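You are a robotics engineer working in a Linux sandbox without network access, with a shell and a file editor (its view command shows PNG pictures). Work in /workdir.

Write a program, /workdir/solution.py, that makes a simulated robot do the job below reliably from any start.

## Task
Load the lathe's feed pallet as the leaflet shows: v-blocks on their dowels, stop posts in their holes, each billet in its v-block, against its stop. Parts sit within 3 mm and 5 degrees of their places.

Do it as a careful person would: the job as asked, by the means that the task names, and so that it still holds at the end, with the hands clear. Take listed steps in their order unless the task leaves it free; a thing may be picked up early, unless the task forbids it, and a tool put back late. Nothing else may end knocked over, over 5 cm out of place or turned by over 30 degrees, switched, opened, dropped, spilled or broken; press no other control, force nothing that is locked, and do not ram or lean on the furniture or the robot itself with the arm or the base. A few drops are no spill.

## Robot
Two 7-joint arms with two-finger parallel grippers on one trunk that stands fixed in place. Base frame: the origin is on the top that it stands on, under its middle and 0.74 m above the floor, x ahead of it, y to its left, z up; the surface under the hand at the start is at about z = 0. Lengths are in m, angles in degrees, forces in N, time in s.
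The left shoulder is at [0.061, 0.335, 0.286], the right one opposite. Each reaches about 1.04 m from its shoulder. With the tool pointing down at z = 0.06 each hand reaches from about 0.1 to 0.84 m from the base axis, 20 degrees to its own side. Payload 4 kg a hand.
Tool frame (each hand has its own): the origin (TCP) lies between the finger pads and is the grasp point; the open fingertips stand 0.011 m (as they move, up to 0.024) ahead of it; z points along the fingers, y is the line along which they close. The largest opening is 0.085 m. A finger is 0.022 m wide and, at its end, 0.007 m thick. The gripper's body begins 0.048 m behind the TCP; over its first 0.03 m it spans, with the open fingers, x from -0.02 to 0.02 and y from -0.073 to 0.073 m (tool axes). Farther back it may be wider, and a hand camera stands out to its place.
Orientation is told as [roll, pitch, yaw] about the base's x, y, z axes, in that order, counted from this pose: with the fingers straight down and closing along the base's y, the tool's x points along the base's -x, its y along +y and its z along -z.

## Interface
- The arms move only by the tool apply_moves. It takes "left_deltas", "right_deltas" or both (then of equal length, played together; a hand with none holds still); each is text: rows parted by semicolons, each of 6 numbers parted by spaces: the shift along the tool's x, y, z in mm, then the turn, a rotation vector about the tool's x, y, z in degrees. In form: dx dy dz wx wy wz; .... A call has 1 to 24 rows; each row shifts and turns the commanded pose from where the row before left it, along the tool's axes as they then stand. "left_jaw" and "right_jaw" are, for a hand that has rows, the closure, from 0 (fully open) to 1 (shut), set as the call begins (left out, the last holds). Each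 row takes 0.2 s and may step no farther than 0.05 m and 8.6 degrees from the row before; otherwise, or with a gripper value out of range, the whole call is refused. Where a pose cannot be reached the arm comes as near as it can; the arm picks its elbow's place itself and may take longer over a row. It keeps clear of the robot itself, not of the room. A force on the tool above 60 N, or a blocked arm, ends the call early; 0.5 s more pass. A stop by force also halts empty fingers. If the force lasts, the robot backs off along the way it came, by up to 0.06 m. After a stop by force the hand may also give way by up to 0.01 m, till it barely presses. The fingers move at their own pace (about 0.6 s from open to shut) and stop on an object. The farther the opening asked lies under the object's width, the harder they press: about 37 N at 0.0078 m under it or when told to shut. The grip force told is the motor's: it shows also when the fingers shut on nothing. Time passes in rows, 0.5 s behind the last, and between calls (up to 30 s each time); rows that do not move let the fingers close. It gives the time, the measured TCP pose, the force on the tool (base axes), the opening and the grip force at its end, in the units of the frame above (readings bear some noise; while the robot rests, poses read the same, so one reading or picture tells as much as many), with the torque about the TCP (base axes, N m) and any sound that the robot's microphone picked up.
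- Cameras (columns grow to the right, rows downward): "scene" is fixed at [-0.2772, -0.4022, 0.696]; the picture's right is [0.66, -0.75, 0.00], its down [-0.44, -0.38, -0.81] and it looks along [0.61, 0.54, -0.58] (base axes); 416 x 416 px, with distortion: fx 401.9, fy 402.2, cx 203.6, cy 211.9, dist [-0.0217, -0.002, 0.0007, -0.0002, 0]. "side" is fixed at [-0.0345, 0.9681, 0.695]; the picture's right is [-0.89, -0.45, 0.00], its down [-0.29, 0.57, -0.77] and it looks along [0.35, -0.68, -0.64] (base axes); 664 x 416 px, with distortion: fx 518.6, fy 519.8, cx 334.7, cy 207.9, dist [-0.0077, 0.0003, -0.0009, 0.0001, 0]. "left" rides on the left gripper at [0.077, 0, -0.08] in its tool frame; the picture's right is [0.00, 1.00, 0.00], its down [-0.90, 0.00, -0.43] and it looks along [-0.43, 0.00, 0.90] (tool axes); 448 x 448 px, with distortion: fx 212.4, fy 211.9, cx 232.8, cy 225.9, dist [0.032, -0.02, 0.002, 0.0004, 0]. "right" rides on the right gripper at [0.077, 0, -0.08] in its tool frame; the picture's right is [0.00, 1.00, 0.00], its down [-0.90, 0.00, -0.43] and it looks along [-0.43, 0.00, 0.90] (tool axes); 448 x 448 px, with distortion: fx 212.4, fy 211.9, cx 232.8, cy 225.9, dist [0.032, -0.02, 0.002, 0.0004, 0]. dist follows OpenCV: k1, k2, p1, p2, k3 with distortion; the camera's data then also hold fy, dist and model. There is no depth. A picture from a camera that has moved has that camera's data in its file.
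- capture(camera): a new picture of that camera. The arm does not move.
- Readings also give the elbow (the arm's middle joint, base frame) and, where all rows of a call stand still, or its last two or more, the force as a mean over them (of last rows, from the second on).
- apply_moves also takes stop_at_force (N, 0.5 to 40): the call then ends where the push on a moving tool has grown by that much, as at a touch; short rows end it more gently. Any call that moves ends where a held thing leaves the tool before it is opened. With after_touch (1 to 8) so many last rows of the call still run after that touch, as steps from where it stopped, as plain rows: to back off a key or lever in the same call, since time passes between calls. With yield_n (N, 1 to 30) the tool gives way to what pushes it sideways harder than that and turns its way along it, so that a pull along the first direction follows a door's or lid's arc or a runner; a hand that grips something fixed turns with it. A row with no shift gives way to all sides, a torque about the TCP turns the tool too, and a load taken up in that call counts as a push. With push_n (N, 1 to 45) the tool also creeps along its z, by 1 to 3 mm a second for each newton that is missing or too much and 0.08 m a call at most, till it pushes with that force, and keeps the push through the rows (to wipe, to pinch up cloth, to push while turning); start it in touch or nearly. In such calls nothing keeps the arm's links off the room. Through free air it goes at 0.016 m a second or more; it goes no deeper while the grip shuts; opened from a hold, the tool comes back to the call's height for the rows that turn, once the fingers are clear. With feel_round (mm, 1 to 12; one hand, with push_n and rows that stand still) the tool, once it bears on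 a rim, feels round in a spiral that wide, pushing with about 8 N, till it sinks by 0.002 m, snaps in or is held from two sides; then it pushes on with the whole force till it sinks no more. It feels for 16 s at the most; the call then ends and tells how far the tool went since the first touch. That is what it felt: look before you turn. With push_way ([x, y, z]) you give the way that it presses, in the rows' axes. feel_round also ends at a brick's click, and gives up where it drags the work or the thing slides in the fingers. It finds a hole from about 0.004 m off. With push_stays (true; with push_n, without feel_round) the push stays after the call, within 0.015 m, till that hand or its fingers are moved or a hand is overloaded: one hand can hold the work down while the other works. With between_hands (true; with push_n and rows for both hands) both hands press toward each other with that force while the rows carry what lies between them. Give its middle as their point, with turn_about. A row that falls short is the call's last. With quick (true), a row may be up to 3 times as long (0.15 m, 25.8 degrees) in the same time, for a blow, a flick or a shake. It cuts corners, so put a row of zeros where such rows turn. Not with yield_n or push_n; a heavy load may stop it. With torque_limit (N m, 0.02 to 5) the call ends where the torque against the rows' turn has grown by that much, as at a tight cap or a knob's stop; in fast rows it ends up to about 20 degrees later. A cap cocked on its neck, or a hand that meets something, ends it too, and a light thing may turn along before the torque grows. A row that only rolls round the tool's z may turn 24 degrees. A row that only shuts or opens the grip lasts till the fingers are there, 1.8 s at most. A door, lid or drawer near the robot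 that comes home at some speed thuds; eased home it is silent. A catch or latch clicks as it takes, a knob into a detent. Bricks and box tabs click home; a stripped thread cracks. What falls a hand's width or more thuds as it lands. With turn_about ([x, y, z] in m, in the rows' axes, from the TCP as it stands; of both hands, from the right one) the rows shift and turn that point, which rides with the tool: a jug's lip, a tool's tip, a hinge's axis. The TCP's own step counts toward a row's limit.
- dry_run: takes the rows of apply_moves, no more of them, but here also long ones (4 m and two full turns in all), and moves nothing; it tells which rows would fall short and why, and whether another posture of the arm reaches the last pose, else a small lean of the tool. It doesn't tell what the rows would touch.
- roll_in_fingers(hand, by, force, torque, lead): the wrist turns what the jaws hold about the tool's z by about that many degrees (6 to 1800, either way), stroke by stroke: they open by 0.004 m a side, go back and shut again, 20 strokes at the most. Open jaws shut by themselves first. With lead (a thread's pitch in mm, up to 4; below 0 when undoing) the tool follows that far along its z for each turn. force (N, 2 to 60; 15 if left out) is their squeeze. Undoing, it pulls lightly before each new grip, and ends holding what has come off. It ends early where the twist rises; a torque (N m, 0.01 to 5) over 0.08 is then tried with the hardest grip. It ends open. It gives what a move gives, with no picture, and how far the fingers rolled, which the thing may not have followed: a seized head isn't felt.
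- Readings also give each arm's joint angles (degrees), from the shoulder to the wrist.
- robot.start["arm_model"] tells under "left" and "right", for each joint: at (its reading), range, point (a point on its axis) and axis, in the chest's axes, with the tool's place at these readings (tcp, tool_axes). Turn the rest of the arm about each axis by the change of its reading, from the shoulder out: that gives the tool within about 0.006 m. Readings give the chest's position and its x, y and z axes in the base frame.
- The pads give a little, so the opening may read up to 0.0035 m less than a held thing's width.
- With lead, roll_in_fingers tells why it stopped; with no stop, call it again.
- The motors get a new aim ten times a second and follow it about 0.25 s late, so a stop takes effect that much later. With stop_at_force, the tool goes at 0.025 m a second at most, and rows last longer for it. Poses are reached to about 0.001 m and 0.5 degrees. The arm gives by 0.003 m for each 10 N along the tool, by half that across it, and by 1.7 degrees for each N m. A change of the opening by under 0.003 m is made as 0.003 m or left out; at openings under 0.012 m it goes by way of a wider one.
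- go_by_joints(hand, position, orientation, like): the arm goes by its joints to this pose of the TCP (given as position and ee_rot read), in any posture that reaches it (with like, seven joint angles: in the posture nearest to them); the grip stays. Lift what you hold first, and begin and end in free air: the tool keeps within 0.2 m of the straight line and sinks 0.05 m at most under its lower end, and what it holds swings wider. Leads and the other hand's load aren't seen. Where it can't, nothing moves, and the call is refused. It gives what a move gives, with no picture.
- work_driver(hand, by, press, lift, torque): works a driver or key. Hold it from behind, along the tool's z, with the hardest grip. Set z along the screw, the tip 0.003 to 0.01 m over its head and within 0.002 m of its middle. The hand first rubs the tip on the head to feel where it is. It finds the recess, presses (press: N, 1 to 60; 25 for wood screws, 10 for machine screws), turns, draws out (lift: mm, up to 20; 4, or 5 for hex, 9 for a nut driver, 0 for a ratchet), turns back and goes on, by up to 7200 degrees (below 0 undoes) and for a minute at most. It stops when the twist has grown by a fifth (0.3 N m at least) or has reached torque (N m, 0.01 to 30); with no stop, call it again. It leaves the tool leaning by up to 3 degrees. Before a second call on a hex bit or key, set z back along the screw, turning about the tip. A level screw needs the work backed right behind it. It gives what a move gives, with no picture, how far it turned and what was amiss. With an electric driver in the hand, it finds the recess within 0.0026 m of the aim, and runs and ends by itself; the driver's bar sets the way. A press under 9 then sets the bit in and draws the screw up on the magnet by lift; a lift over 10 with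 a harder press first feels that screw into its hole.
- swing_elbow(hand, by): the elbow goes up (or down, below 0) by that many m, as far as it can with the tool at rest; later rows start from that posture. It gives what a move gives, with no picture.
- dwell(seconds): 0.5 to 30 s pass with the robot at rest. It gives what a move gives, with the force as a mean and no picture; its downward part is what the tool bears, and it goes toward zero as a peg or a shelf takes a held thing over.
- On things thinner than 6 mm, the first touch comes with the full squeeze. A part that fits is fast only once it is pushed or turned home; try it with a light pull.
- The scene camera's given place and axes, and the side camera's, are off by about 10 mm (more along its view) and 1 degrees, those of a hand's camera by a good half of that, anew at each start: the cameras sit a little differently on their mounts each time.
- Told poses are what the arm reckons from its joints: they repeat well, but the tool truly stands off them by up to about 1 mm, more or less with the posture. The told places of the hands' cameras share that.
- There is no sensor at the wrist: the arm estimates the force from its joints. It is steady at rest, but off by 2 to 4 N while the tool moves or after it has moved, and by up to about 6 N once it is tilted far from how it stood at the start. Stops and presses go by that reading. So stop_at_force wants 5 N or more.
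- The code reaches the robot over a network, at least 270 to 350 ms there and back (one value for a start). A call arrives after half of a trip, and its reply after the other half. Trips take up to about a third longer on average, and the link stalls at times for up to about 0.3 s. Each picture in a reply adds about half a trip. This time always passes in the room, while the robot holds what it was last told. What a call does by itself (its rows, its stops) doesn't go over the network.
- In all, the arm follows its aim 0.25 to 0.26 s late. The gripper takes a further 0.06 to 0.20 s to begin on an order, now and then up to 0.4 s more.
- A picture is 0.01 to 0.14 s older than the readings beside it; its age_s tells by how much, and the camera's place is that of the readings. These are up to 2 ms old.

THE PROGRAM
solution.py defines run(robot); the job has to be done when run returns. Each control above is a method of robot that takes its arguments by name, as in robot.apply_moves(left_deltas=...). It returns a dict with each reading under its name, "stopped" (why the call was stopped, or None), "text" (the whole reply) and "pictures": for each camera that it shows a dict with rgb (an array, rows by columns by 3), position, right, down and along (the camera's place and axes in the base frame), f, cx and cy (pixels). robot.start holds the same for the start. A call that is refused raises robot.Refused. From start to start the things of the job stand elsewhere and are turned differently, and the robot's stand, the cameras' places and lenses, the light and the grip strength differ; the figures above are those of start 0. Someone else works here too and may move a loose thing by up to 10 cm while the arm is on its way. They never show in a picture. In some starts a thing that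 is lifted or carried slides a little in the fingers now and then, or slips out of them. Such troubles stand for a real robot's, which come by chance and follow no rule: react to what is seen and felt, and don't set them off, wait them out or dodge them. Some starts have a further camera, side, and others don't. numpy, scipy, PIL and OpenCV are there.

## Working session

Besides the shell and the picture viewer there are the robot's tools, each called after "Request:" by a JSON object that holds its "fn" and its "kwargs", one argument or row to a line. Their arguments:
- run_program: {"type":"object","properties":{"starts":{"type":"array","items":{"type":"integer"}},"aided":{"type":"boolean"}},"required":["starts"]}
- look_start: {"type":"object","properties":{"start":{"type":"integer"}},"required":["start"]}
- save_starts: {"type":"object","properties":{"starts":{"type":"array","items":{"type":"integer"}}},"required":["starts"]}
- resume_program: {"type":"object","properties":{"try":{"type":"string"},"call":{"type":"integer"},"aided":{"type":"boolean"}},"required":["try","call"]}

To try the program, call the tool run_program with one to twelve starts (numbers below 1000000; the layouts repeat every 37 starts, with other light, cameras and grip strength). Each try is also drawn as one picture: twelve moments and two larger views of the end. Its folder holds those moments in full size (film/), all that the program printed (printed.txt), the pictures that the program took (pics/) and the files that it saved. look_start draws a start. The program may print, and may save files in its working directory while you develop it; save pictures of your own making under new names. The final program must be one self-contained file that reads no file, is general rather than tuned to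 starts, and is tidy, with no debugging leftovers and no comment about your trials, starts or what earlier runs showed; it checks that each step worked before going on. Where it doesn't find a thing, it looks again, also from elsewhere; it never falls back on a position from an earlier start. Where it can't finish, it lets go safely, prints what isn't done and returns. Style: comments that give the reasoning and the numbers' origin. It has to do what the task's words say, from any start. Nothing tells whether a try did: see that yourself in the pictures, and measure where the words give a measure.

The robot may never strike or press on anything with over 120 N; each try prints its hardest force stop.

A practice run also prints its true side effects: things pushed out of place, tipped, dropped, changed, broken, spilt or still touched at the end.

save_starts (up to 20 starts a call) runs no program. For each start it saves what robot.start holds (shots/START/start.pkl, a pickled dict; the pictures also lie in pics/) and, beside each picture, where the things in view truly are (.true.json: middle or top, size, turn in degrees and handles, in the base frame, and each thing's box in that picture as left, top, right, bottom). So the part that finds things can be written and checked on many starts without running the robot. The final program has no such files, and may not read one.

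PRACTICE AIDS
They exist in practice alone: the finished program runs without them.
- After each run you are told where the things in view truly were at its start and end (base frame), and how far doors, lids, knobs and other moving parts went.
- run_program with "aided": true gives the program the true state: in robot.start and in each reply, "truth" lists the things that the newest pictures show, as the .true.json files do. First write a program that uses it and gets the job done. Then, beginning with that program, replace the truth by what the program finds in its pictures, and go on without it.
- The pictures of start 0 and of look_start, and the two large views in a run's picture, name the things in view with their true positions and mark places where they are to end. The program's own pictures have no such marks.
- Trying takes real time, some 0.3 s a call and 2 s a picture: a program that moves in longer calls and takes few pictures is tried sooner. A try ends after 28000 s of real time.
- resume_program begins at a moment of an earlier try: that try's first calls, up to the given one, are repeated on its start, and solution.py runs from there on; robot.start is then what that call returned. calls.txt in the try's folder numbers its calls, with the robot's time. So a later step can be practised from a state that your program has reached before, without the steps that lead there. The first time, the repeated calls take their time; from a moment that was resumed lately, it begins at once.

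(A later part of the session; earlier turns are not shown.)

```bash
cd /workdir/dev/parts; cat a_head.py b_geom.py c_shapes.py e_arm.py
```

```text
"""Load the lathe's feed pallet: five v-blocks, five stop posts, five billets.

Everything is found with the two hand cameras, by fitting the edges of solid
models to the pictures.  Each part is then fetched with a grip chosen for reach
and clearance, measured again in the fingers above its place, set down against
a force limit and inspected.  Lengths are in m, angles in degrees, forces in N.
"""
import itertools
from contextlib import suppress
from functools import cached_property, lru_cache

import cv2
import numpy as np
from scipy.ndimage import maximum_filter
from scipy.spatial import ConvexHull
from scipy.spatial.distance import cdist
from scipy.spatial.transform import Rotation

# ------------------------------------------------------------------ geometry

X, Y, Z = np.eye(3)
inv = np.linalg.inv
norm = np.linalg.norm


def unit(v):
    return np.asarray(v, float) / np.maximum(norm(v, axis=-1, keepdims=True), 1e-12)


def wrap(angle):
    return (angle + 180) % 360 - 180


def heading(v):
    return np.degrees(np.arctan2(v[1], v[0]))


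def angle_about(a, b, axis):
    return np.degrees(np.arctan2(np.cross(a, b) @ axis, a @ b))


def shift(*offset):
    T = np.eye(4)
    T[:3, 3] = np.ravel(offset)
    return T


def turn(vector):
    """Pose that turns by a rotation vector in degrees."""
    T = np.eye(4)
    T[:3, :3] = cv2.Rodrigues(np.radians(np.asarray(vector, float)))[0]
    return T


def twist(T):
    """Shift and rotation vector of a pose, as six numbers."""
    return np.r_[T[:3, 3], Rotation.from_matrix(T[:3, :3]).as_rotvec(degrees=True)]


def untwist(six):
    T = turn(six[3:])
    T[:3, 3] = six[:3]
    return T


def carry(T, points):
    return points @ T[:3, :3].T + T[:3, 3]


def apart(A, B):
    """Distance and angle between two poses."""
    six = twist(inv(A) @ B)
    return norm(six[:3]), norm(six[3:])


def box(xs, ys, zs):
    return np.array(list(itertools.product(xs, ys, zs)), float)


def circle(radius, z, x=0.0, y=0.0, count=24):
    a = np.linspace(0, 2 * np.pi, count, endpoint=False)
    return np.c_[x + radius * np.cos(a), y + radius * np.sin(a), np.full(count, z)]


def drum(radius, low, high, x=0.0, y=0.0):
    return np.vstack([circle(radius, z, x, y, 16) for z in (low, high)])


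class Shape:
    """A rigid thing: convex solids for hiding and clearance, edges for fitting."""

    def __init__(self, *solids):
        self.solids = solids
        self.planes = [np.unique(ConvexHull(s).equations.round(6), axis=0) for s in solids]
        self.corners = np.vstack(solids)
        self.low, self.high = self.corners.min(0), self.corners.max(0)
        self.middle = (self.low + self.high) / 2
        self.radius = norm(self.corners - self.middle, axis=1).max()
        self.edges = np.empty((0, 9))   # point, direction, way to the brighter side (or 0)
        self.barrel = None              # radius, bottom and top of a round side along z

    def add_line(self, *corners, step=0.003, bright=0):
        """Straight edges, without their rounded ends; bright is 1 where the side of their middle is brighter."""
        for a, b in zip(np.array(corners[:-1]), np.array(corners[1:])):
            count = max(1, round(norm(b - a) / step) - 1)
            inward = bright * unit(np.mean(corners, axis=0) - (a + b) / 2)
            for k in np.arange(1, count + 1) / (count + 1):
                self.edges = np.vstack([self.edges, np.r_[a + k * (b - a), unit(b - a), inward]])

    def add_circle(self, radius, z, x=0.0, y=0.0, bright=0, count=16):
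        """A level round edge; bright is 1 where its outside is brighter, -1 its inside."""
        out = circle(1, 0, count=count)
        rows = np.c_[circle(radius, z, x, y, count), np.cross(Z, out), bright * out]
        self.edges = np.vstack([self.edges, rows])

    def outline(self, eye):
        """The edges, with the two lines along which a round side turns away from eye."""
        if self.barrel is None:
            return self.edges
        radius, low, high = self.barrel
        spread = np.degrees(np.arccos(radius / max(norm(eye[:2]), 1.01 * radius)))
        heights = np.linspace(low, high, int((high - low) / 0.003) + 2)[1:-1]
        rows = np.zeros((2, len(heights), 9))
        for row, a in zip(rows, np.radians(heading(eye) + np.array([-spread, spread]))):
            row[:, :2], row[:, 2], row[:, 5] = (radius * np.cos(a), radius * np.sin(a)), heights, 1
        return np.vstack([self.edges, *rows])

    def distance(self, points):
        """How far points lie outside (never overestimated); below 0 inside."""
        return np.min([(points @ p[:, :3].T + p[:, 3]).max(1) for p in self.planes], axis=0)

    def hides(self, eye, points, grow):
        """Which points the shape, grown by a margin, hides from eye."""
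        hidden = np.zeros(len(points), bool)
        for p in self.planes:
            outside = p[:, :3] @ eye + p[:, 3] - grow
            rate = (points - eye) @ p[:, :3].T + 1e-12
            crossing = -outside / rate
            enter = np.where(rate < 0, crossing, 0).max(1)
            leave = np.where(rate > 0, crossing, 1).min(1)
            hidden |= enter < np.minimum(leave, 1)
        return hidden

    @cached_property
    def skins(self):
        """Points on each solid's surface, about a fifth of its size apart."""
        weights = np.array([w for w in itertools.product(range(6), repeat=3) if sum(w) == 5]) / 5
        skins = []
        for solid in self.solids:
            points = np.vstack([solid, *weights @ solid[ConvexHull(solid).simplices]])
            cell = np.clip(np.ptp(solid, axis=0) / 4, 0.002, 0.012)
            skins.append(points[np.unique(np.round(points / cell), axis=0, return_index=True)[1]])
        return skins

    @cached_property
    def skin(self):
        points = np.vstack(self.skins)
        return points[self.distance(points) > -1e-4]


def clearance(points, obstacles, enough=0.05):
    """The least distance from points to obstacles, given as (shape, pose); at most enough."""
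    middle = (points.min(0) + points.max(0)) / 2
    radius = norm(points.max(0) - middle)
    for shape, T in obstacles:
        if norm(carry(T, shape.middle) - middle) < radius + shape.radius + enough:
            local = (points - T[:3, 3]) @ T[:3, :3]
            local = local[((local > shape.low - abs(enough)) & (local < shape.high + abs(enough))).all(1)]
            if len(local):
                enough = min(enough, shape.distance(local).min())
    return enough


# ---------------------------------------------------------------- the things
# Sizes were measured on close pictures of the parts and by touching the bench.

PLATE_TOP = 0.019
DOWEL_TOP = 0.030
PITCH = 0.076                    # between the pallet's stations, along its x
BLOCK_Y = -0.0025                # a v-block's middle on the pallet; its dowels are LUG either side
LUG = 0.028
NEAR_HOLE, FAR_HOLE = 0.0455, 0.0655
GROOVE = 0.014                   # height of the foot of the 90 degree groove in a v-block
POST_RADIUS, POST_LENGTH, SPIGOT = 0.008, 0.065, 0.012
RACK_TOP, RACK_HOLES = 0.017, 0.044 * np.arange(-2, 3)
SQUARE = [(-1, -1), (1, -1), (1, 1), (-1, 1), (-1, -1)]

# The leaflet's plan, stations 1 to 5: v-block and its height; billet, its length and diameter.
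PLAN = [("blue", 0.033, "aluminium", 0.120, 0.045),
        ("green", 0.026, "copper", 0.080, 0.028),
        ("red", 0.031, "nylon", 0.120, 0.040),
        ("yellow", 0.028, "steel", 0.080, 0.032),
        ("white", 0.025, "brass", 0.120, 0.025)]


def pallet_shape():
    """Origin on the bench under the middle; x from station 1 to 5, y toward the holes."""
    length, width = 0.1958, 0.0827
    stations = PITCH * np.arange(-2, 3)
    dowels = list(itertools.product(stations, (BLOCK_Y - LUG, BLOCK_Y + LUG)))
    shape = Shape(box((-length, length), (-width, width), (0, PLATE_TOP)),
                  *(drum(0.0033, PLATE_TOP, DOWEL_TOP, x, y) for x, y in dowels))
    for z in (0.0017, PLATE_TOP - 0.0003):
        shape.add_line(*((x * length, y * width, z) for x, y in SQUARE), step=0.012)
    for x, y in itertools.product(stations, (NEAR_HOLE, FAR_HOLE)):     # the white rings
        shape.add_circle(0.0082, PLATE_TOP, x, y, bright=-1)
        shape.add_circle(0.0058, PLATE_TOP, x, y, bright=1)
    return shape


def block_shape(height):
    """Origin under the middle; the groove and the two lugs lie along y."""
    side, end, lug_side, lug_end, lug_top = 0.024, 0.020, 0.015, 0.037, 0.006
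    mouth = height - GROOVE
    halves = [np.array([(s * x, y, z) for y in (-end, end) for x, z in
                        ((0, 0), (side, 0), (side, height), (mouth, height), (0, GROOVE))]) for s in (-1, 1)]
    shape = Shape(*halves, box((-lug_side, lug_side), (-lug_end, lug_end), (0, lug_top)))
    for s, t in itertools.product((-1, 1), repeat=2):
        def line(*corners):
            shape.add_line(*((s * x, t * y, z) for x, y, z in corners))
        line((0, end, GROOVE), (mouth, end, height), (side, end, height), (side, end, 0), (lug_side, end, 0))
        for x, z in ((side, 0), (side, height), (mouth, height)):
            line((x, 0, z), (x, end, z))
        for z in (0, lug_top):
            line((lug_side, end, z), (lug_side, lug_end - 0.002, z))
            line((lug_side - 0.002, lug_end, z), (0, lug_end, z))
    for y in (-LUG, LUG):
        shape.add_circle(0.0045, lug_top, 0, y, bright=1)
    return shape


def billet_shape(length, diameter):
    """Origin in the middle, axis along z."""
    shape = Shape(drum(diameter / 2, -length / 2, length / 2))
    shape.barrel = (diameter / 2, -length / 2, length / 2)
    for z in (-length / 2, length / 2):
        shape.add_circle(diameter / 2 - 0.0005, z, count=32)
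    return shape


def post_shape():
    """Origin at the shoulder that the post stands on, axis along z, spigot below, top chamfered."""
    top = POST_LENGTH - SPIGOT
    face, rim = (0.0069, top), (POST_RADIUS - 0.0001, top - 0.0014)
    shape = Shape(np.vstack([drum(POST_RADIUS, 0, rim[1]), circle(*face, count=16)]), drum(0.005, -SPIGOT, 0))
    shape.barrel = (POST_RADIUS, 0, rim[1])
    for radius, z in (face, rim, (POST_RADIUS - 0.0002, 0.0006), (0.0047, 0.0006 - SPIGOT)):
        shape.add_circle(radius, z, count=32)
    return shape


def rack_shape(*solids):
    """The posts' wooden rack, along y, with any further solids."""
    length, width = 0.107, 0.015
    shape = Shape(box((-width, width), (-length, length), (0, RACK_TOP)), *solids)
    for z in (0, RACK_TOP):
        shape.add_line(*((x * width, y * length, z) for x, y in SQUARE), step=0.006)
    return shape


def full_rack_shape():
    """The rack with its five posts, which tell it from other wooden things."""
    top = RACK_TOP + POST_LENGTH - SPIGOT
    shape = rack_shape(*(drum(POST_RADIUS - 0.001, RACK_TOP, top, 0, y) for y in RACK_HOLES))
    for y in RACK_HOLES:
        shape.add_circle(POST_RADIUS - 0.0005, top, 0, y)
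    shape.middle[2] = 0.012     # the height at which its colour is looked for
    return shape


def leaflet_shape():
    """An A3 sheet on a stand, leaning back along x by 30 degrees; origin at the middle of its lower edge."""
    sheet = [((x + 1) / 2 * 0.149, y * 0.212, 0.004 + (x + 1) / 2 * 0.258) for x, y in SQUARE]
    shape = Shape(np.vstack([sheet, box((0, 0.19), (-0.212, 0.212), (0,))]))
    shape.add_line(*sheet, step=0.012, bright=1)
    return shape


def fingertip(gap):
    """How far the fingertips stand ahead of the TCP: they swing on 57 mm links."""
    return np.sqrt(0.05715 ** 2 - (gap / 2 - 0.0049) ** 2) - 0.0326


@lru_cache(maxsize=None)
def hand_shape(gap_mm):
    """The gripper, its camera and the wrist, in the tool frame."""
    pad, tip = gap_mm / 2000, fingertip(gap_mm / 1000)
    finger = [(pad, tip), (pad + 0.007, tip), (pad + 0.012, tip - 0.009),
              (pad + 0.015, tip - 0.038), (pad, tip - 0.038)]
    knuckle = [(pad + 0.002, tip - 0.038), (pad + 0.015, tip - 0.038), (pad + 0.031, tip - 0.047),
               (pad + 0.031, tip - 0.056), (pad + 0.002, tip - 0.056)]
    links = [(pad + 0.001, tip - 0.052), (pad + 0.031, tip - 0.052), (0.068, -0.070),
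             (0.068, -0.093), (0.006, -0.080)]
    solids = [np.array([(x, s * y, z) for x in (-half, half) for y, z in profile])
              for s in (-1, 1) for profile, half in ((finger, 0.011), (knuckle, 0.014), (links, 0.020))]
    palm = np.vstack([box((-0.02, 0.02), (-0.02, 0.02), (-0.062,)), drum(0.039, -0.145, -0.085)])
    return Shape(*solids, palm,
                 box((-0.060, -0.035), (-0.022, 0.022), (-0.118, -0.075)),     # box opposite the camera
                 box((0.030, 0.078), (-0.047, 0.047), (-0.175, -0.135)),       # the wrist's own sensor head
                 drum(0.040, -0.340, -0.145),
                 box((0.035, 0.102), (-0.022, 0.022), (-0.112, -0.072)))       # camera on its bracket


@lru_cache(maxsize=None)
def finger_shape(gap_mm):
    """The part of the hand that its own camera sees."""
    return Shape(*hand_shape(gap_mm).solids[:6])


# ------------------------------------------------------------------ the arms
# The lengths are those of robot.start["arm_model"].

SHOULDER = {"left": np.array([0.06, 0.33, 0.2857]), "right": np.array([0.06, -0.33, 0.2857])}
MIRROR = {"left": 1, "right": -1}
UPPER_ARM, FOREARM, HAND = 0.4208, 0.3143, 0.3095
OPEN = 0.0853                           # the gap at a closure of 0; it falls in proportion
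DOWN = np.diag([-1.0, 1, -1, 1])        # the tool's axes at roll, pitch and yaw 0
ROD = Shape(drum(0.05, -0.03, 0.35))    # about one link of an arm


class Trouble(Exception):
    """A step did not work as planned; the job goes on from what the pictures show."""


def posture(side, T):
    """Joint angles, elbow and wrist for a tool pose, with the elbow straight up."""
    shoulder, fingers, s = SHOULDER[side], T[:3, 2], MIRROR[side]
    wrist = T[:3, 3] - HAND * fingers
    reach, out = norm(wrist - shoulder), unit(wrist - shoulder)
    hinge = unit(np.cross(Z, out))
    cosine = np.clip((UPPER_ARM ** 2 + reach ** 2 - FOREARM ** 2) / (2 * UPPER_ARM * reach), -1, 1)
    upper = cosine * out + np.sqrt(1 - cosine ** 2) * np.cross(out, hinge)
    elbow = shoulder + UPPER_ARM * upper
    fore = unit(wrist - elbow)
    bend = unit(np.cross(fore, fingers))
    angles = [-s * heading(out), angle_about(Z, upper, hinge), 0, angle_about(upper, fore, hinge),
              s * angle_about(hinge, bend, fore), angle_about(fore, fingers, bend),
              s * angle_about(-bend, T[:3, 1], fingers)]
    return np.array(angles), elbow, wrist


def strain(side, T):
    """0 for an easy pose, 1 at the edge of the joints' ranges, more where it is out of reach.

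    The edges lie a little inside the ranges, and away from a straight elbow or
    wrist, where the arm could not move the tool in every direction.
    """
    q = posture(side, T)[0]
    return max(0, (abs(q[0]) - 140) / 25, (q[3] - 128) / 14, (45 - q[3]) / 27, (abs(q[4]) - 90) / 60,
               (q[5] - 100) / 13, (30 - q[5]) / 16, (abs(q[6]) - 135) / 33)


def to_polar(side, T):
    """A pose as: the wrist's radius and bearing from the shoulder, the TCP's height, the
    tool's lean (a level rotation vector) and its spin, both seen along that bearing.

    Paths that are straight in these numbers stay within reach and never wind
    the last joint through its stop, which lies at a spin of 0 and 360.
    """
    angles, _, wrist = posture(side, T)
    out = wrist - SHOULDER[side]
    seen = turn(-heading(out) * Z) @ T
    lean = unit(np.cross(-Z, seen[:3, 2])) * np.degrees(np.arccos(np.clip(-seen[2, 2], -1, 1)))
    about = 180 - MIRROR[side] * angles[6]
    spin = about + wrap(heading((turn(-lean) @ seen @ DOWN)[:, 0]) - about)
    return np.array([norm(out[:2]), heading(out), T[2, 3], lean[0], lean[1], spin])


def from_polar(side, polar):
    radius, bearing, height, lean_x, lean_y, spin = polar
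    swing = turn(bearing * Z)
    T = swing @ turn([lean_x, lean_y, 0]) @ turn(spin * Z) @ DOWN
    T[:3, 3] = SHOULDER[side] + radius * swing[:3, 0] + HAND * T[:3, 2]
    T[2, 3] = height
    return T


def pointing(side, point, height, spin):
    """A pose at a height that points the tool at a point of the bench, with the wrist within easy reach."""
    out = (point - SHOULDER[side])[:2]
    radius = np.clip(norm(out), 0.32, 0.60)
    lean = np.degrees(np.arctan2(norm(out) - radius, height + HAND))
    return from_polar(side, (radius, heading(out), height, 0, -lean, spin))


def polar_path(side, stops, step):
    """Poses through the polar stops, at most step and 7 degrees apart (a row may have 8.6)."""
    poses = [from_polar(side, stops[0])]
    for a, b in zip(stops, stops[1:]):
        for count in itertools.count(1):
            leg = [from_polar(side, a + (b - a) * k / count) for k in range(count + 1)]
            gaps = np.array([apart(p, q) for p, q in zip(leg, leg[1:])])
            if (gaps <= (step, 7)).all():
                break
        poses += leg[1:] if gaps.max() > 1e-6 else []
    return poses[1:]


def link_points(side, T):
    """Points along the middle of the upper arm and the forearm.

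    The arm picks its elbow's place itself: between straight up and swung
    outward, the farther the higher the last joint reads, by 40 degrees at most.
    """
    angles, elbow, wrist = posture(side, T)
    shoulder = SHOULDER[side]
    swing = -MIRROR[side] * np.clip(12 + 0.2 * angles[6], 0, 40) * unit(wrist - shoulder)
    elbows = (elbow, shoulder + carry(turn(swing), elbow - shoulder))
    return np.vstack([np.r_[np.linspace(shoulder, e, 8)[4:], np.linspace(e, wrist, 7)[1:]] for e in elbows])


class Arm:
    """One arm, its gripper and its camera."""

    def __init__(self, robot, side):
        self.robot, self.side = robot, side
        self.camera = Camera()
        self.load = None                # the thing in the fingers
        self.grip = None                # its pose in the tool frame
        self.width = None               # and its width between the pads
        self.note(robot.start)
        self.aim = self.pose            # rows count from the commanded pose, so it is kept track of

    def note(self, reply):
        def reading(name):
            return np.array(reply[f"{self.side}_{name}"], float)
        self.pose = shift(reading("position"))
        self.pose[:3, :3] = Rotation.from_euler("xyz", reading("ee_rot"), degrees=True).as_matrix()
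        self.pose = self.pose @ DOWN
        self.gap = float(reading("finger_gap"))
        self.force = reading("ft_force")
        self.elbow = reading("elbow")
        self.stopped = reply.get("stopped")

    def follow(self, poses, gap=None, **options):
        """Go through poses, one row each.  Returns False where the call was stopped."""
        if gap is not None:
            options[f"{self.side}_jaw"] = float(np.clip(1 - gap / OPEN, 0, 1))
        for first in range(0, len(poses), 24):
            part = poses[first:first + 24]
            rows = [twist(inv(a) @ b) * [1000, 1000, 1000, 1, 1, 1] for a, b in zip([self.aim, *part], part)]
            options[f"{self.side}_deltas"] = ";".join(" ".join(f"{v:.3f}" for v in row) for row in rows)
            self.note(self.robot.apply_moves(**options))
            if self.stopped:
                self.aim = self.pose
                return False
            self.aim = part[-1]
        return True

    def line(self, goal, step=0.02, gap=None, **options):
        """Go straight to goal, and come to rest there."""
        way = twist(inv(self.aim) @ goal)
        count = int(max(norm(way[:3]) / step, norm(way[3:]) / 6)) + 1
        poses = [self.aim @ untwist(way * k / count) for k in range(1, count + 1)]
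        return self.follow(poses + [goal], gap, **options)

    def reach(self, goal, within=0.003):
        """Go straight to goal through free air, making up for the joints' friction and the load's weight."""
        for _ in range(4):
            distance, angle = apart(self.pose, goal)
            if distance < within and angle < 900 * within:      # 0.4 degrees are as good as 0.45 mm
                return
            self.aim = self.pose
            if not self.line(goal, 0.012):
                raise Trouble(f"the {self.side} hand was {self.stopped}")
        if apart(self.pose, goal)[0] > 0.004:
            raise Trouble(f"the {self.side} hand fell short")

    def fingers(self, gap):
        """Open or close; the still rows cover the gripper's delay and travel."""
        self.follow([self.aim] * 4, gap)

    def feel_in(self):
        """Feel round for a hole while pressing straight down."""
        self.follow([self.aim] * 2, push_n=8, feel_round=6, push_way=(-self.pose[2, :3]).tolist())
        self.aim = self.pose

    def holding(self):
        return self.gap > self.width - 0.005 and "left the" not in (self.stopped or "")

    def swing(self, goal):
        """Go by the joints, into the posture that posture() describes."""
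        orientation = Rotation.from_matrix((goal @ DOWN)[:3, :3]).as_euler("xyz", degrees=True)
        self.note(self.robot.go_by_joints(hand=self.side, position=goal[:3, 3].tolist(),
                                          orientation=orientation.tolist(),
                                          like=posture(self.side, goal)[0].tolist()))
        self.aim = self.pose

    def look(self):
        return View(self.robot.capture(camera=self.side)["pictures"][self.side], self.gap, self.camera)

    def body(self):
        """The arm as obstacles for the other one."""
        parts = [(hand_shape(85), self.pose)]
        wrist = self.pose[:3, 3] - HAND * self.pose[:3, 2]
        for a, b in ((self.elbow, SHOULDER[self.side]), (self.elbow, wrist)):
            parts.append((ROD, shift(a) @ turn(unit(np.cross(Z, b - a)) * np.degrees(np.arccos(unit(b - a)[2])))))
        return parts
```

```bash
cd /workdir/dev/parts; cat d_view.py f_parts.py f_search.py
```

```text
# -------------------------------------------------------------------- seeing

# The hand camera in the tool frame as the robot tells it; calibrate() finds the true offset.
CAMERA = shift(0.0772, 0, -0.080) @ turn(-25.52 * Y) @ turn(90 * Z)


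class Camera:
    """What is learnt about a hand camera; its views share it, so that it holds for older ones too."""

    def __init__(self):
        self.mount = CAMERA             # its pose in the tool frame
        self.bench = np.zeros(3)        # the bench top's tones in its pictures


class View:
    """A hand camera's picture, with where the hand stood."""

    def __init__(self, picture, gap, camera):
        told = shift(picture["position"])
        axes = np.array([picture[k] for k in ("right", "down", "along")], float).T
        told[:3, :3] = Rotation.from_matrix(axes).as_matrix()
        self.hand = told @ inv(CAMERA)
        self.camera = camera
        self.fingers = finger_shape(round(gap * 1000))
        self.focal = np.array([picture["f"], picture.get("fy", picture["f"])])
        self.centre = np.array([picture["cx"], picture["cy"]])
        self.dist = np.array(picture.get("dist", np.zeros(5)), float)
        self.rgb = cv2.GaussianBlur(np.asarray(picture["rgb"], np.float32), (0, 0), 0.5)
        # The gripper's body fills the picture from 36 degrees under its middle on.
        self.size = np.array([self.rgb.shape[1], min(self.rgb.shape[0], int(picture["cy"] + 0.73 * picture["f"]))])

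    @property
    def eye(self):
        return self.hand @ self.camera.mount

    def pixels(self, points):
        """Where points of the camera's frame show."""
        x, y = (points[:, :2] / np.maximum(points[:, 2:], 1e-3)).T
        k1, k2, p1, p2, k3 = self.dist
        r = np.minimum(x * x + y * y, 2.5)          # the lens model holds only within the picture
        gain = 1 + r * (k1 + r * (k2 + r * k3))
        return self.centre + self.focal * np.c_[x * gain + 2 * p1 * x * y + p2 * (r + 2 * x * x),
                                                y * gain + 2 * p2 * x * y + p1 * (r + 2 * y * y)]

    def project(self, points):
        return self.pixels(carry(inv(self.eye), points))

    def sees(self, points, others=()):
        """Which points of the base frame are in the picture and not behind fingers or others."""
        uv = self.project(points)
        seen = ((uv > 3) & (uv < self.size - 4)).all(1)
        eye = self.eye[:3, 3]
        for shape, T in [(self.fingers, self.hand), *others]:
            # only sight lines that pass through the thing's bounding sphere need the exact test
            toward, rays = carry(T, shape.middle) - eye, points - eye
            along = np.clip(rays @ toward / (rays * rays).sum(1), 0, 1)
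            near = seen & (norm(rays * along[:, None] - toward, axis=1) < shape.radius + 0.002)
            if near.any():
                back = inv(T)
                seen[near] = ~shape.hides(carry(back, eye), carry(back, points[near]), 0.0012)
        return seen

    def open_pixels(self, others):
        """1 in the picture, but 0 on the fingers and on others."""
        mask = np.ones(self.size[::-1], np.uint8)
        for shape, T in [(self.fingers, self.hand), *others]:
            for skin in shape.skins:
                points = carry(inv(self.eye) @ T, skin)
                points = points[points[:, 2] > 0.1 * norm(points, axis=1)]      # those before the lens
                if len(points):
                    cv2.fillConvexPoly(mask, cv2.convexHull(self.pixels(points).astype(np.int32)), 0)
        return cv2.erode(mask, np.ones((5, 5)), borderValue=0).astype(np.float32)


def sample(image, uv):
    """Image values at positions given as an array of rows by columns by 2."""
    return cv2.remap(image, np.asarray(uv, np.float32), None, cv2.INTER_LINEAR, None, cv2.BORDER_REPLICATE)


STEP = 0.5          # pixels between the samples across an edge
FEW = 15            # fewer visible edge points than this do not fix a pose


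def edge_profiles(view, shape, placed, steps, others, reach):
    """Contrast across each visible model edge, and how each parameter would move that edge.

    placed is the shape's pose in the camera's frame; steps are the same after a
    small change of each parameter in turn.
    """
    eye = inv(placed)[:3, 3]
    edges = shape.outline(eye)
    edges = edges[~shape.hides(eye, edges[:, :3], -0.0005)]
    edges = edges[view.sees(carry(view.eye @ placed, edges[:, :3]), others)]
    if not len(edges):
        return np.empty((0, int(2 * reach / STEP) + 1)), np.empty((0, len(steps)))
    points = edges[:, :3]
    uv = view.pixels(carry(placed, points))
    along = unit(view.pixels(carry(placed, points + 1e-4 * edges[:, 3:6])) - uv)
    across = along[:, ::-1] * [1, -1]
    sign = np.sign(((view.pixels(carry(placed, points + 1e-4 * edges[:, 6:])) - uv) * across).sum(1))
    offsets = np.arange(-reach - 3.5, reach + 3.5 + STEP / 2, STEP)
    line = uv[:, None] + offsets[:, None] * across[:, None]
    colours = sum(sample(view.rgb, line + k * along[:, None]) for k in (-1, 0, 1)) / 3
    # The rise over 2 pixels, less a share of the rise over 7, so that soft shadows and highlights drop out.
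    rise = colours[:, 9:-5] - colours[:, 5:-9] - 0.22 * (colours[:, 14:] - colours[:, :-14])
    # Contrast is judged against the local brightness, so that dim and bright pictures read alike.
    contrast = norm(rise, axis=2) / (norm(colours, axis=2).mean(1, keepdims=True) + 60)
    contrast[sign[:, None] * rise.sum(2) < 0] = 0
    moves = np.array([((view.pixels(carry(T, points)) - uv) * across).sum(1) for T in steps]).T
    return contrast, moves


def strength(contrast):
    """0 for picture grain, near 1 for any real edge, so that no single edge outvotes the rest."""
    return contrast ** 2 / (contrast ** 2 + 0.035 ** 2)


def peaks(contrast):
    """Strength of the edges in each profile: 0 except where the contrast is greatest."""
    return np.where(contrast >= maximum_filter(contrast, (1, 3)), strength(contrast), 0)


def best_guesses(contrast, moves, x, spread):
    """The three best different steps from x: many random ones, each pulled onto its nearest edges."""
    votes, rows = peaks(contrast).astype(np.float32), np.arange(len(contrast))
    offsets = STEP * (np.arange(votes.shape[1], dtype=np.float32) - votes.shape[1] // 2)
    tries = spread * np.random.default_rng(0).normal(size=(1500, len(x)))
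    tries[0] = 0
    products = (moves[:, :, None] * moves[:, None]).reshape(len(moves), -1)
    for width, keep in ((max(2, offsets[-1] / 8), 150), (1.5, 60), (1.0, 30)):
        pulls = votes[:, None] * np.exp(-0.5 * ((offsets[:, None] - offsets) / width) ** 2)
        worth, nearest = pulls.max(2), offsets[pulls.argmax(2)]
        worth[:, [0, -1]] = 0
        for _ in range(3):
            index = np.clip(np.rint((tries @ moves.T - offsets[0]) / STEP), 0, len(offsets) - 1).astype(int)
            order = np.argsort(0.002 * ((x + tries) ** 2).sum(1) - worth[rows, index].mean(1))[:keep]
            weight, aim = worth[rows, index[order]] ** 2 / width ** 2, nearest[rows, index[order]]
            normal = (weight @ products).reshape(-1, len(x), len(x)) + np.eye(len(x))
            tries = np.linalg.solve(normal, ((weight * aim) @ moves - x)[..., None])[..., 0]
        shifts = tries @ moves.T
        twin = np.triu(cdist(shifts, shifts) < 0.7 * np.sqrt(len(moves)), 1).any(0)
        tries = tries[~twin]
    return tries[:3]


def fit_edges(views, shape, place, count, others=(), search=True):
    """Fit parameters so that the shape's edges fall on edges of the pictures.

    place(parameters, view) is the shape's pose in that camera's frame.  The
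    parameters are scaled so that 1 is their expected size.  Returns them and their
    support: the share of the visible edge points that found an edge, about 0.3 by chance.
    """
    def measure(x, reach):
        parts = [edge_profiles(v, shape, place(x, v), [place(x + 0.01 * e, v) for e in np.eye(count)],
                               others, reach) for v in views]
        return np.vstack([p[0] for p in parts]), np.vstack([p[1] for p in parts]) / 0.01

    def guesses(x, spread):
        moves = measure(x, 1)[1]
        if len(moves) < FEW:
            return []
        contrast, moves = measure(x, int(np.clip(2.5 * spread * np.median(norm(moves, axis=1)), 4, 30)))
        return list(x + best_guesses(contrast, moves, x, spread))

    def polish(x):
        for width in (1.2, 0.7, 0.5):
            contrast, moves = measure(x, 3)
            if len(moves) < FEW:
                return x, 0.0
            before, here, after = contrast[:, :-2], contrast[:, 1:-1], contrast[:, 2:]
            offset = STEP * (np.arange(here.shape[1]) + 1
                             + (after - before) / np.maximum(2 * (2 * here - before - after), 1e-6)) - 3
            weight = peaks(contrast)[:, 1:-1]
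            pick = (np.arange(len(here)), (weight / (1 + (offset / (2 * width)) ** 2)).argmax(1))
            offset, weight = np.clip(offset[pick], -4, 4), weight[pick]
            step = np.zeros(count)
            for _ in range(4):
                w = weight / (1 + ((offset - moves @ step) / width) ** 2) ** 2
                step = np.linalg.solve(moves.T @ (w[:, None] * moves) + np.eye(count), moves.T @ (w * offset) - x)
            x = x + step
        return x, np.mean(weight * np.exp(-((offset - moves @ step) / 1.3) ** 2))

    # The profiles hold only near where they were taken, so the search is repeated from its best result.
    fits = [polish(np.zeros(count))]
    for spread in (1.2, 0.5) if search else ():
        start = fits[0][0] if spread < 1 else np.zeros(count)
        fits += [polish(x) for x in guesses(start, spread)[:3 if spread > 1 else 1]]
        fits.sort(key=lambda fit: 0.002 * fit[0] @ fit[0] - fit[1])
    return fits[0]


def fit_pose(views, shape, start, doubt, others=(), search=True, axes=None):
    """Refine a pose.  doubt is its uncertainty along and about axes (the base's if left out)."""
    free = np.flatnonzero(doubt)
    scale = np.diag(doubt)[free]
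    frame = np.eye(4) if axes is None else axes.copy()
    frame[:3, 3] = carry(start, shape.middle)
    rest = inv(frame) @ start

    def moved(x):
        return frame @ untwist(x @ scale) @ rest

    back = {view: inv(view.eye) for view in views}
    x, support = fit_edges(views, shape, lambda x, v: back[v] @ moved(x), len(free), others, search)
    return moved(x), support


def fit_mount(views, shape, pose):
    """Where a camera sits on its hand, from its pictures of one level thing: (mount, pose, support).

    The told place is off by some 5 mm and 0.5 degrees, and by up to 20 mm along the view.
    """
    scale = np.array([0.005, 0.005, 0.006, 0.6, 0.6, 0.6, 0.004, 0.004, 0.0005, 1])
    best = (CAMERA, pose, 0)
    for along in (0, 0.012, -0.012, 0.022, -0.022):
        def moved(x, start=CAMERA @ shift(along * Z)):
            return start @ untwist((x * scale)[:6]), pose @ untwist(np.r_[(x * scale)[6:9], 0, 0, x[9]])

        x, support = fit_edges(views, shape, lambda x, v: inv(v.hand @ moved(x)[0]) @ moved(x)[1], len(scale))
        if support > best[2]:
            best = (*moved(x), support)
        if support > 0.72:
            break
    return best


# ------------------------------------------------------- the parts and places

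class Thing:
    """Something that is looked for: its shape, its colour and where it is."""

    def __init__(self, name, colour, shape, rests):
        self.name, self.colour, self.shape = name, colour, shape
        self.rests = rests      # how it may lie on the bench, the usual way first; see search()
        self.pose = None        # in the base frame; None while it is not known


class Part(Thing):
    """A thing that goes onto the pallet."""

    step = 0            # of the leaflet
    depth = 0.010       # how far past the centre of a hold the fingertips go
    lead = 0.0          # how far over its seat it first meets the pallet
    doubt = ()          # how far off a found pose may be, along and about the base's axes
    holds = ()          # (centre, closing direction, width, cost)
    spins = ()          # turns that leave it looking the same
    ranging = 1.0       # how well one picture tells its distance, compared with its bearing

    def __init__(self, name, colour, shape, rests, station, y, z):
        super().__init__(name, colour, shape, rests)
        self.station = station
        self.place = shift(PITCH * (station - 2), y, PLATE_TOP + z)     # on the pallet
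        self.held = self.done = False
        self.last_seen = None       # a point near which to look when the pose is lost
        self.tries = 0
        self.failures = []          # (side, tool pose) of grips that did not work

    def lying(self, vector):
        """Turned by a rotation vector and set on the bench."""
        return shift(0, 0, -carry(turn(vector), self.shape.corners)[:, 2].min()) @ turn(vector)

    def normal(self, pose):
        """The same pose, told in the way that the holds expect."""
        return pose

    def offset(self, seat):
        """How far it is from a seat: distance and angle."""
        angle = min(apart(self.pose, seat @ spin)[1] for spin in self.spins)
        return norm(carry(self.pose, self.shape.middle) - carry(seat, self.shape.middle)), angle


class Block(Part):
    step, lead, doubt = 1, DOWEL_TOP - PLATE_TOP, (0.004, 0.004, 0.001, 0, 0, 12)
    spins = (np.eye(4), turn(180 * Z))
    # By its sides; by the ends of its body, in the middle or at one cheek; by its lugs.
    holds = ((GROOVE * Z, X, 0.048, 0), (0.018 * Z, Y, 0.040, 2), ((0.016, 0, 0.023), Y, 0.040, 5),
             ((-0.016, 0, 0.023), Y, 0.040, 5), (0.005 * Z, Y, 0.074, 8))

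    def __init__(self, station, colour, height):
        super().__init__(f"{colour} v-block", colour, block_shape(height), [], station, BLOCK_Y, 0)
        half, whole = range(0, 180, 60), range(0, 360, 60)
        self.rests = [(np.eye(4), half), (self.lying(90 * Y), whole),
                      (self.lying(180 * Y), half), (self.lying(126 * X), whole)]


class Round(Part):
    """A part that is round about its z.  Shiny rims look narrower than they are, and so farther off."""

    ranging = 0.1

    def normal(self, pose):
        return pose @ turn(heading(-pose[2, :2]) * Z) if abs(pose[2, 2]) < 0.8 else pose     # x points down

    def offset(self, seat):
        angle = min(np.degrees(np.arccos(min(1, self.pose[:3, 2] @ (seat @ spin)[:3, 2]))) for spin in self.spins)
        return super().offset(seat)[0], angle


class Post(Round):
    step, lead, doubt = 2, SPIGOT, (0.003, 0.003, 0.001, 1, 1, 0)
    spins = [turn(a * Z) for a in range(0, 360, 30)]
    holds = [(height * Z, turn(a * Z)[:3, 0], 2 * POST_RADIUS, cost)
             for a in range(0, 180, 30) for height, cost in ((0.039, 0), (0.028, 1))]

    def __init__(self, station, hole):
        super().__init__(f"stop post {station + 1}", "steel", post_shape(), [], station, hole, 0)
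        self.rests = [(self.lying(90 * Y), (0, 180)), (shift(SPIGOT * Z), (0,)), (self.lying(180 * Y), (0,))]


class Billet(Round):
    lead, doubt = 0.008, (0.004, 0.004, 0.004, 6, 6, 4)
    spins = [turn(flip * X) @ turn(roll * Z) for flip in (0, 180) for roll in (0, 18, -18)]

    def __init__(self, station, metal, length, diameter, hole, block_height):
        axis = GROOVE + diameter / np.sqrt(2)       # its height in the 90 degree groove
        super().__init__(f"{metal} billet", metal, billet_shape(length, diameter), [],
                         station, hole - POST_RADIUS - length / 2, axis)
        self.place = self.place @ turn(90 * Z) @ turn(90 * Y)
        self.step = 3 if hole == FAR_HOLE else 4
        self.depth = min(self.depth, axis - block_height - 0.001)       # the fingertips must clear the block
        self.rests = [(shift(0.005 * Z) @ self.lying(90 * Y), (0,))]    # on the bench, or 10 mm up on its rack
        self.holds = [(along * Z, turn(roll * Z)[:3, 1], diameter, abs(along) / 0.005 + abs(roll) / 10)
                      for along in (0, 0.012, -0.012) for roll in (0, 18, -18)]


def make_parts():
    parts = []
    for station, (colour, height, metal, length, diameter) in enumerate(PLAN):
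        hole = FAR_HOLE if length > 0.1 else NEAR_HOLE
        parts += [Block(station, colour, height), Post(station, hole),
                  Billet(station, metal, length, diameter, hole, height)]
    return sorted(parts, key=lambda part: part.step)


RACK, LEAFLET = rack_shape(), leaflet_shape()

# The robot's own columns and the foot of its camera pole, as the hand cameras show them.
ROBOT = [(Shape(drum(0.05, 0, 0.34)), shift(0.06, y, 0)) for y in (-0.33, 0.33)]
ROBOT.append((Shape(drum(0.055, 0, 0.16)), np.eye(4)))

# The post rack is screwed to the bench, so the bench is told from it, with x toward the wall.
BENCH_TOP = (shift(-0.125, 0.025, 0), 0.41, 0.61)
WALL = Shape(box((0.32, 0.5), (-2, 2), (0, 1.5)))
BILLET_RACK = Shape(box((-0.24, 0.07), (-0.34, -0.28), (0, 0.008)))


# ------------------------------------------------------------------- finding

# Ranges of log(red/green), log(green/blue) and log(brightness), each counted from the bench
# top's own, which takes out the light and the camera's colour cast.  Bare metal mirrors the
# grey bench, so it is told by its stripes instead: by how it differs from its surroundings.
COLOURS = {
    "pallet": ((-0.12, 0.08), (-0.25, 0.02), (-1.3, -0.2)),
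    "wood": ((0.12, 0.45), (0.15, 0.6), (-0.6, 0.7)),
    "blue": ((-1.2, -0.22), (-1.2, -0.28), (-2, 2)),
    "green": ((-1.5, -0.35), (0.2, 1.0), (-2, 2)),
    "red": ((0.6, 2.0), (-0.2, 0.3), (-2, 2)),
    "yellow": ((-0.05, 0.45), (0.6, 3.0), (-2, 2)),
    "white": ((-0.08, 0.08), (-0.08, 0.1), (0.2, 2)),
    "brass": ((-0.02, 0.4), (0.35, 2.0), (-2, 2)),
    "copper": ((0.28, 0.8), (0.15, 0.7), (-2, 2)),
    "nylon": ((-0.06, 0.1), (-0.04, 0.16), (0.25, 2)),
    "aluminium": ((-0.09, 0.09), (-0.12, 0.08), (-1, 2)),
    "steel": ((-0.12, 0.09), (-0.2, 0.06), (-1.2, 1)),
}
BARE_METAL = ("aluminium", "steel")
CELL = 0.004


class Map:
    """Pictures laid onto a level plane, so that things show in their true size and from all sides at once.

    An area is a level frame and the half lengths of a rectangle about its origin.
    Each cell tells, from 0 to 1, how far the views agree that it has the thing's colour.
    """

    def __init__(self, thing, views, area, height, others):
        self.shape = thing.shape
        self.frame = area[0] @ shift(-area[1], -area[2], 0)
        xs, ys = np.meshgrid(*(np.arange(0, 2 * half, CELL) for half in area[1:]))
        points = carry(self.frame, np.c_[xs.ravel(), ys.ravel(), np.full(xs.size, height)])
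        low, high = np.array(COLOURS[thing.colour]).T
        total, cover = np.zeros(xs.shape), 0.02
        for view in views:
            local = carry(inv(view.eye), points)
            uv = view.pixels(local).reshape(*xs.shape, 2)
            # near and steep sight counts most
            weight = (view.eye[2, 3] - height) ** 2 / norm(local, axis=1) ** 3 * (local[:, 2] > 0.02)
            weight = weight.reshape(xs.shape) * sample(view.open_pixels(others), uv)
            rgb = sample(view.rgb, uv)
            tone = tones(rgb) - view.camera.bench
            tone[rgb.min(2) > 235] = (0, 0, 0.5)        # where the picture burns out, it is white
            fits = np.clip(0.5 + np.minimum(tone - low, high - tone) / (0.05, 0.05, 0.15), 0, 1).prod(2)
            if thing.colour in BARE_METAL:
                level = np.where(weight > 0, np.clip(128 + 80 * tone[..., 2], 0, 255), 128).astype(np.uint8)
                above = (level.astype(float) - cv2.medianBlur(level, 25)) / 80
                # a shadow is only dark; metal has a highlight within its width
                fits *= np.clip(abs(above) / 0.15 - 0.3, 0, 1) * np.clip(maximum_filter(fits * above, 7) / 0.2, 0, 1)
            total, cover = total + weight * fits, cover + weight
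        self.cells = (total / cover).astype(np.float32)

    def stencil(self, pose):
        """Weights that average over the footprint, less the average over a band round it."""
        half = int(self.shape.radius / CELL) + 8
        inside = np.zeros((2 * half + 1, 2 * half + 1), np.uint8)
        for solid in self.shape.solids:
            corners = (solid - self.shape.middle) @ pose[:2, :3].T / CELL + half
            cv2.fillConvexPoly(inside, cv2.convexHull(np.rint(corners).astype(np.int32)), 1)
        band = cv2.dilate(inside, np.ones((9, 9))) - cv2.dilate(inside, np.ones((3, 3)))
        return inside / inside.sum() - band / band.sum()

    def match(self, pose):
        """Near 1 where the thing, so placed, covers a patch of its colour; 0 on an even ground."""
        pose = inv(self.frame) @ pose
        stencil = self.stencil(pose)
        centre = tuple(carry(pose, self.shape.middle)[:2] / CELL)
        return float((cv2.getRectSubPix(self.cells, stencil.shape, centre) * stencil).sum())

    def spots(self, rest, count):
        """The poses that match best, for a thing that lies as in rest, turned any way."""
        turns = [turn(yaw * Z) @ rest for yaw in np.arange(0, 360, 4 if self.shape.radius > 0.1 else 10)]
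        stencils = [self.stencil(pose) for pose in turns[:len(turns) // 2]]
        matches = np.array([cv2.filter2D(self.cells, -1, s, borderType=cv2.BORDER_CONSTANT) for s in stencils])
        best = matches.max(0)
        tops = np.argwhere((best == maximum_filter(best, 9)) & (best > max(0.12, 0.6 * best.max())))
        spots = []
        for row, column in sorted(tops, key=lambda top: -best[tuple(top)])[:count]:
            pose = turns[matches[:, row, column].argmax()]
            middle = carry(pose, self.shape.middle)
            spots.append(self.frame @ shift(column * CELL - middle[0], row * CELL - middle[1], 0) @ pose)
        return spots


def tones(rgb):
    red, green, blue = np.moveaxis(np.log(rgb + 4), -1, 0)
    return np.stack([red - green, green - blue, (red + green + blue) / 3], axis=-1)


def bench_tones(views):
    """The tones of the bench top: it fills most of the ground before the robot."""
    points = box(np.arange(0.05, 0.6, 0.02), np.arange(-0.25, 0.5, 0.02), (0,))
    seen = np.vstack([tones(sample(v.rgb, v.project(points[v.sees(points)])[None]))[0] for v in views])
    return np.median(seen[(cdist(seen[::10], seen) < 0.1).sum(1).argsort()[-20:] * 10], axis=0)


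def best_views(views, shape, pose, others, count, least=0.2):
    """The views that show most of a thing, and largest."""
    points = carry(pose, shape.skin[::max(1, len(shape.skin) // 40)])
    worth = [v.sees(points, others).mean() ** 3 / norm(v.eye[:3, 3] - pose[:3, 3]) for v in views]
    return [views[k] for k in np.argsort(worth)[::-1][:count] if worth[k] > least]


def search(thing, views, area, others, rests, doubt, sights=3):
    """Where a thing most likely is, by its colour and its edges together; None if nowhere.

    rests are the ways it may lie, each with the turns that its footprint cannot tell apart.
    The score is the edges' support times the colour's match: true finds have 0.3 to 0.8.
    """
    best = (0.22, None)
    for rest, yaws in rests:
        ground = Map(thing, views, area, carry(rest, thing.shape.middle)[2], others)
        for spot in ground.spots(rest, 3):
            near = best_views(views, thing.shape, spot, others, sights)
            pivot = shift(carry(spot, thing.shape.middle))
            for yaw in yaws if near else ():
                pose, support = fit_pose(near, thing.shape, pivot @ turn(yaw * Z) @ inv(pivot) @ spot, doubt, others)
                best = max(best, (support * ground.match(pose), pose), key=lambda found: found[0])
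    return best
```

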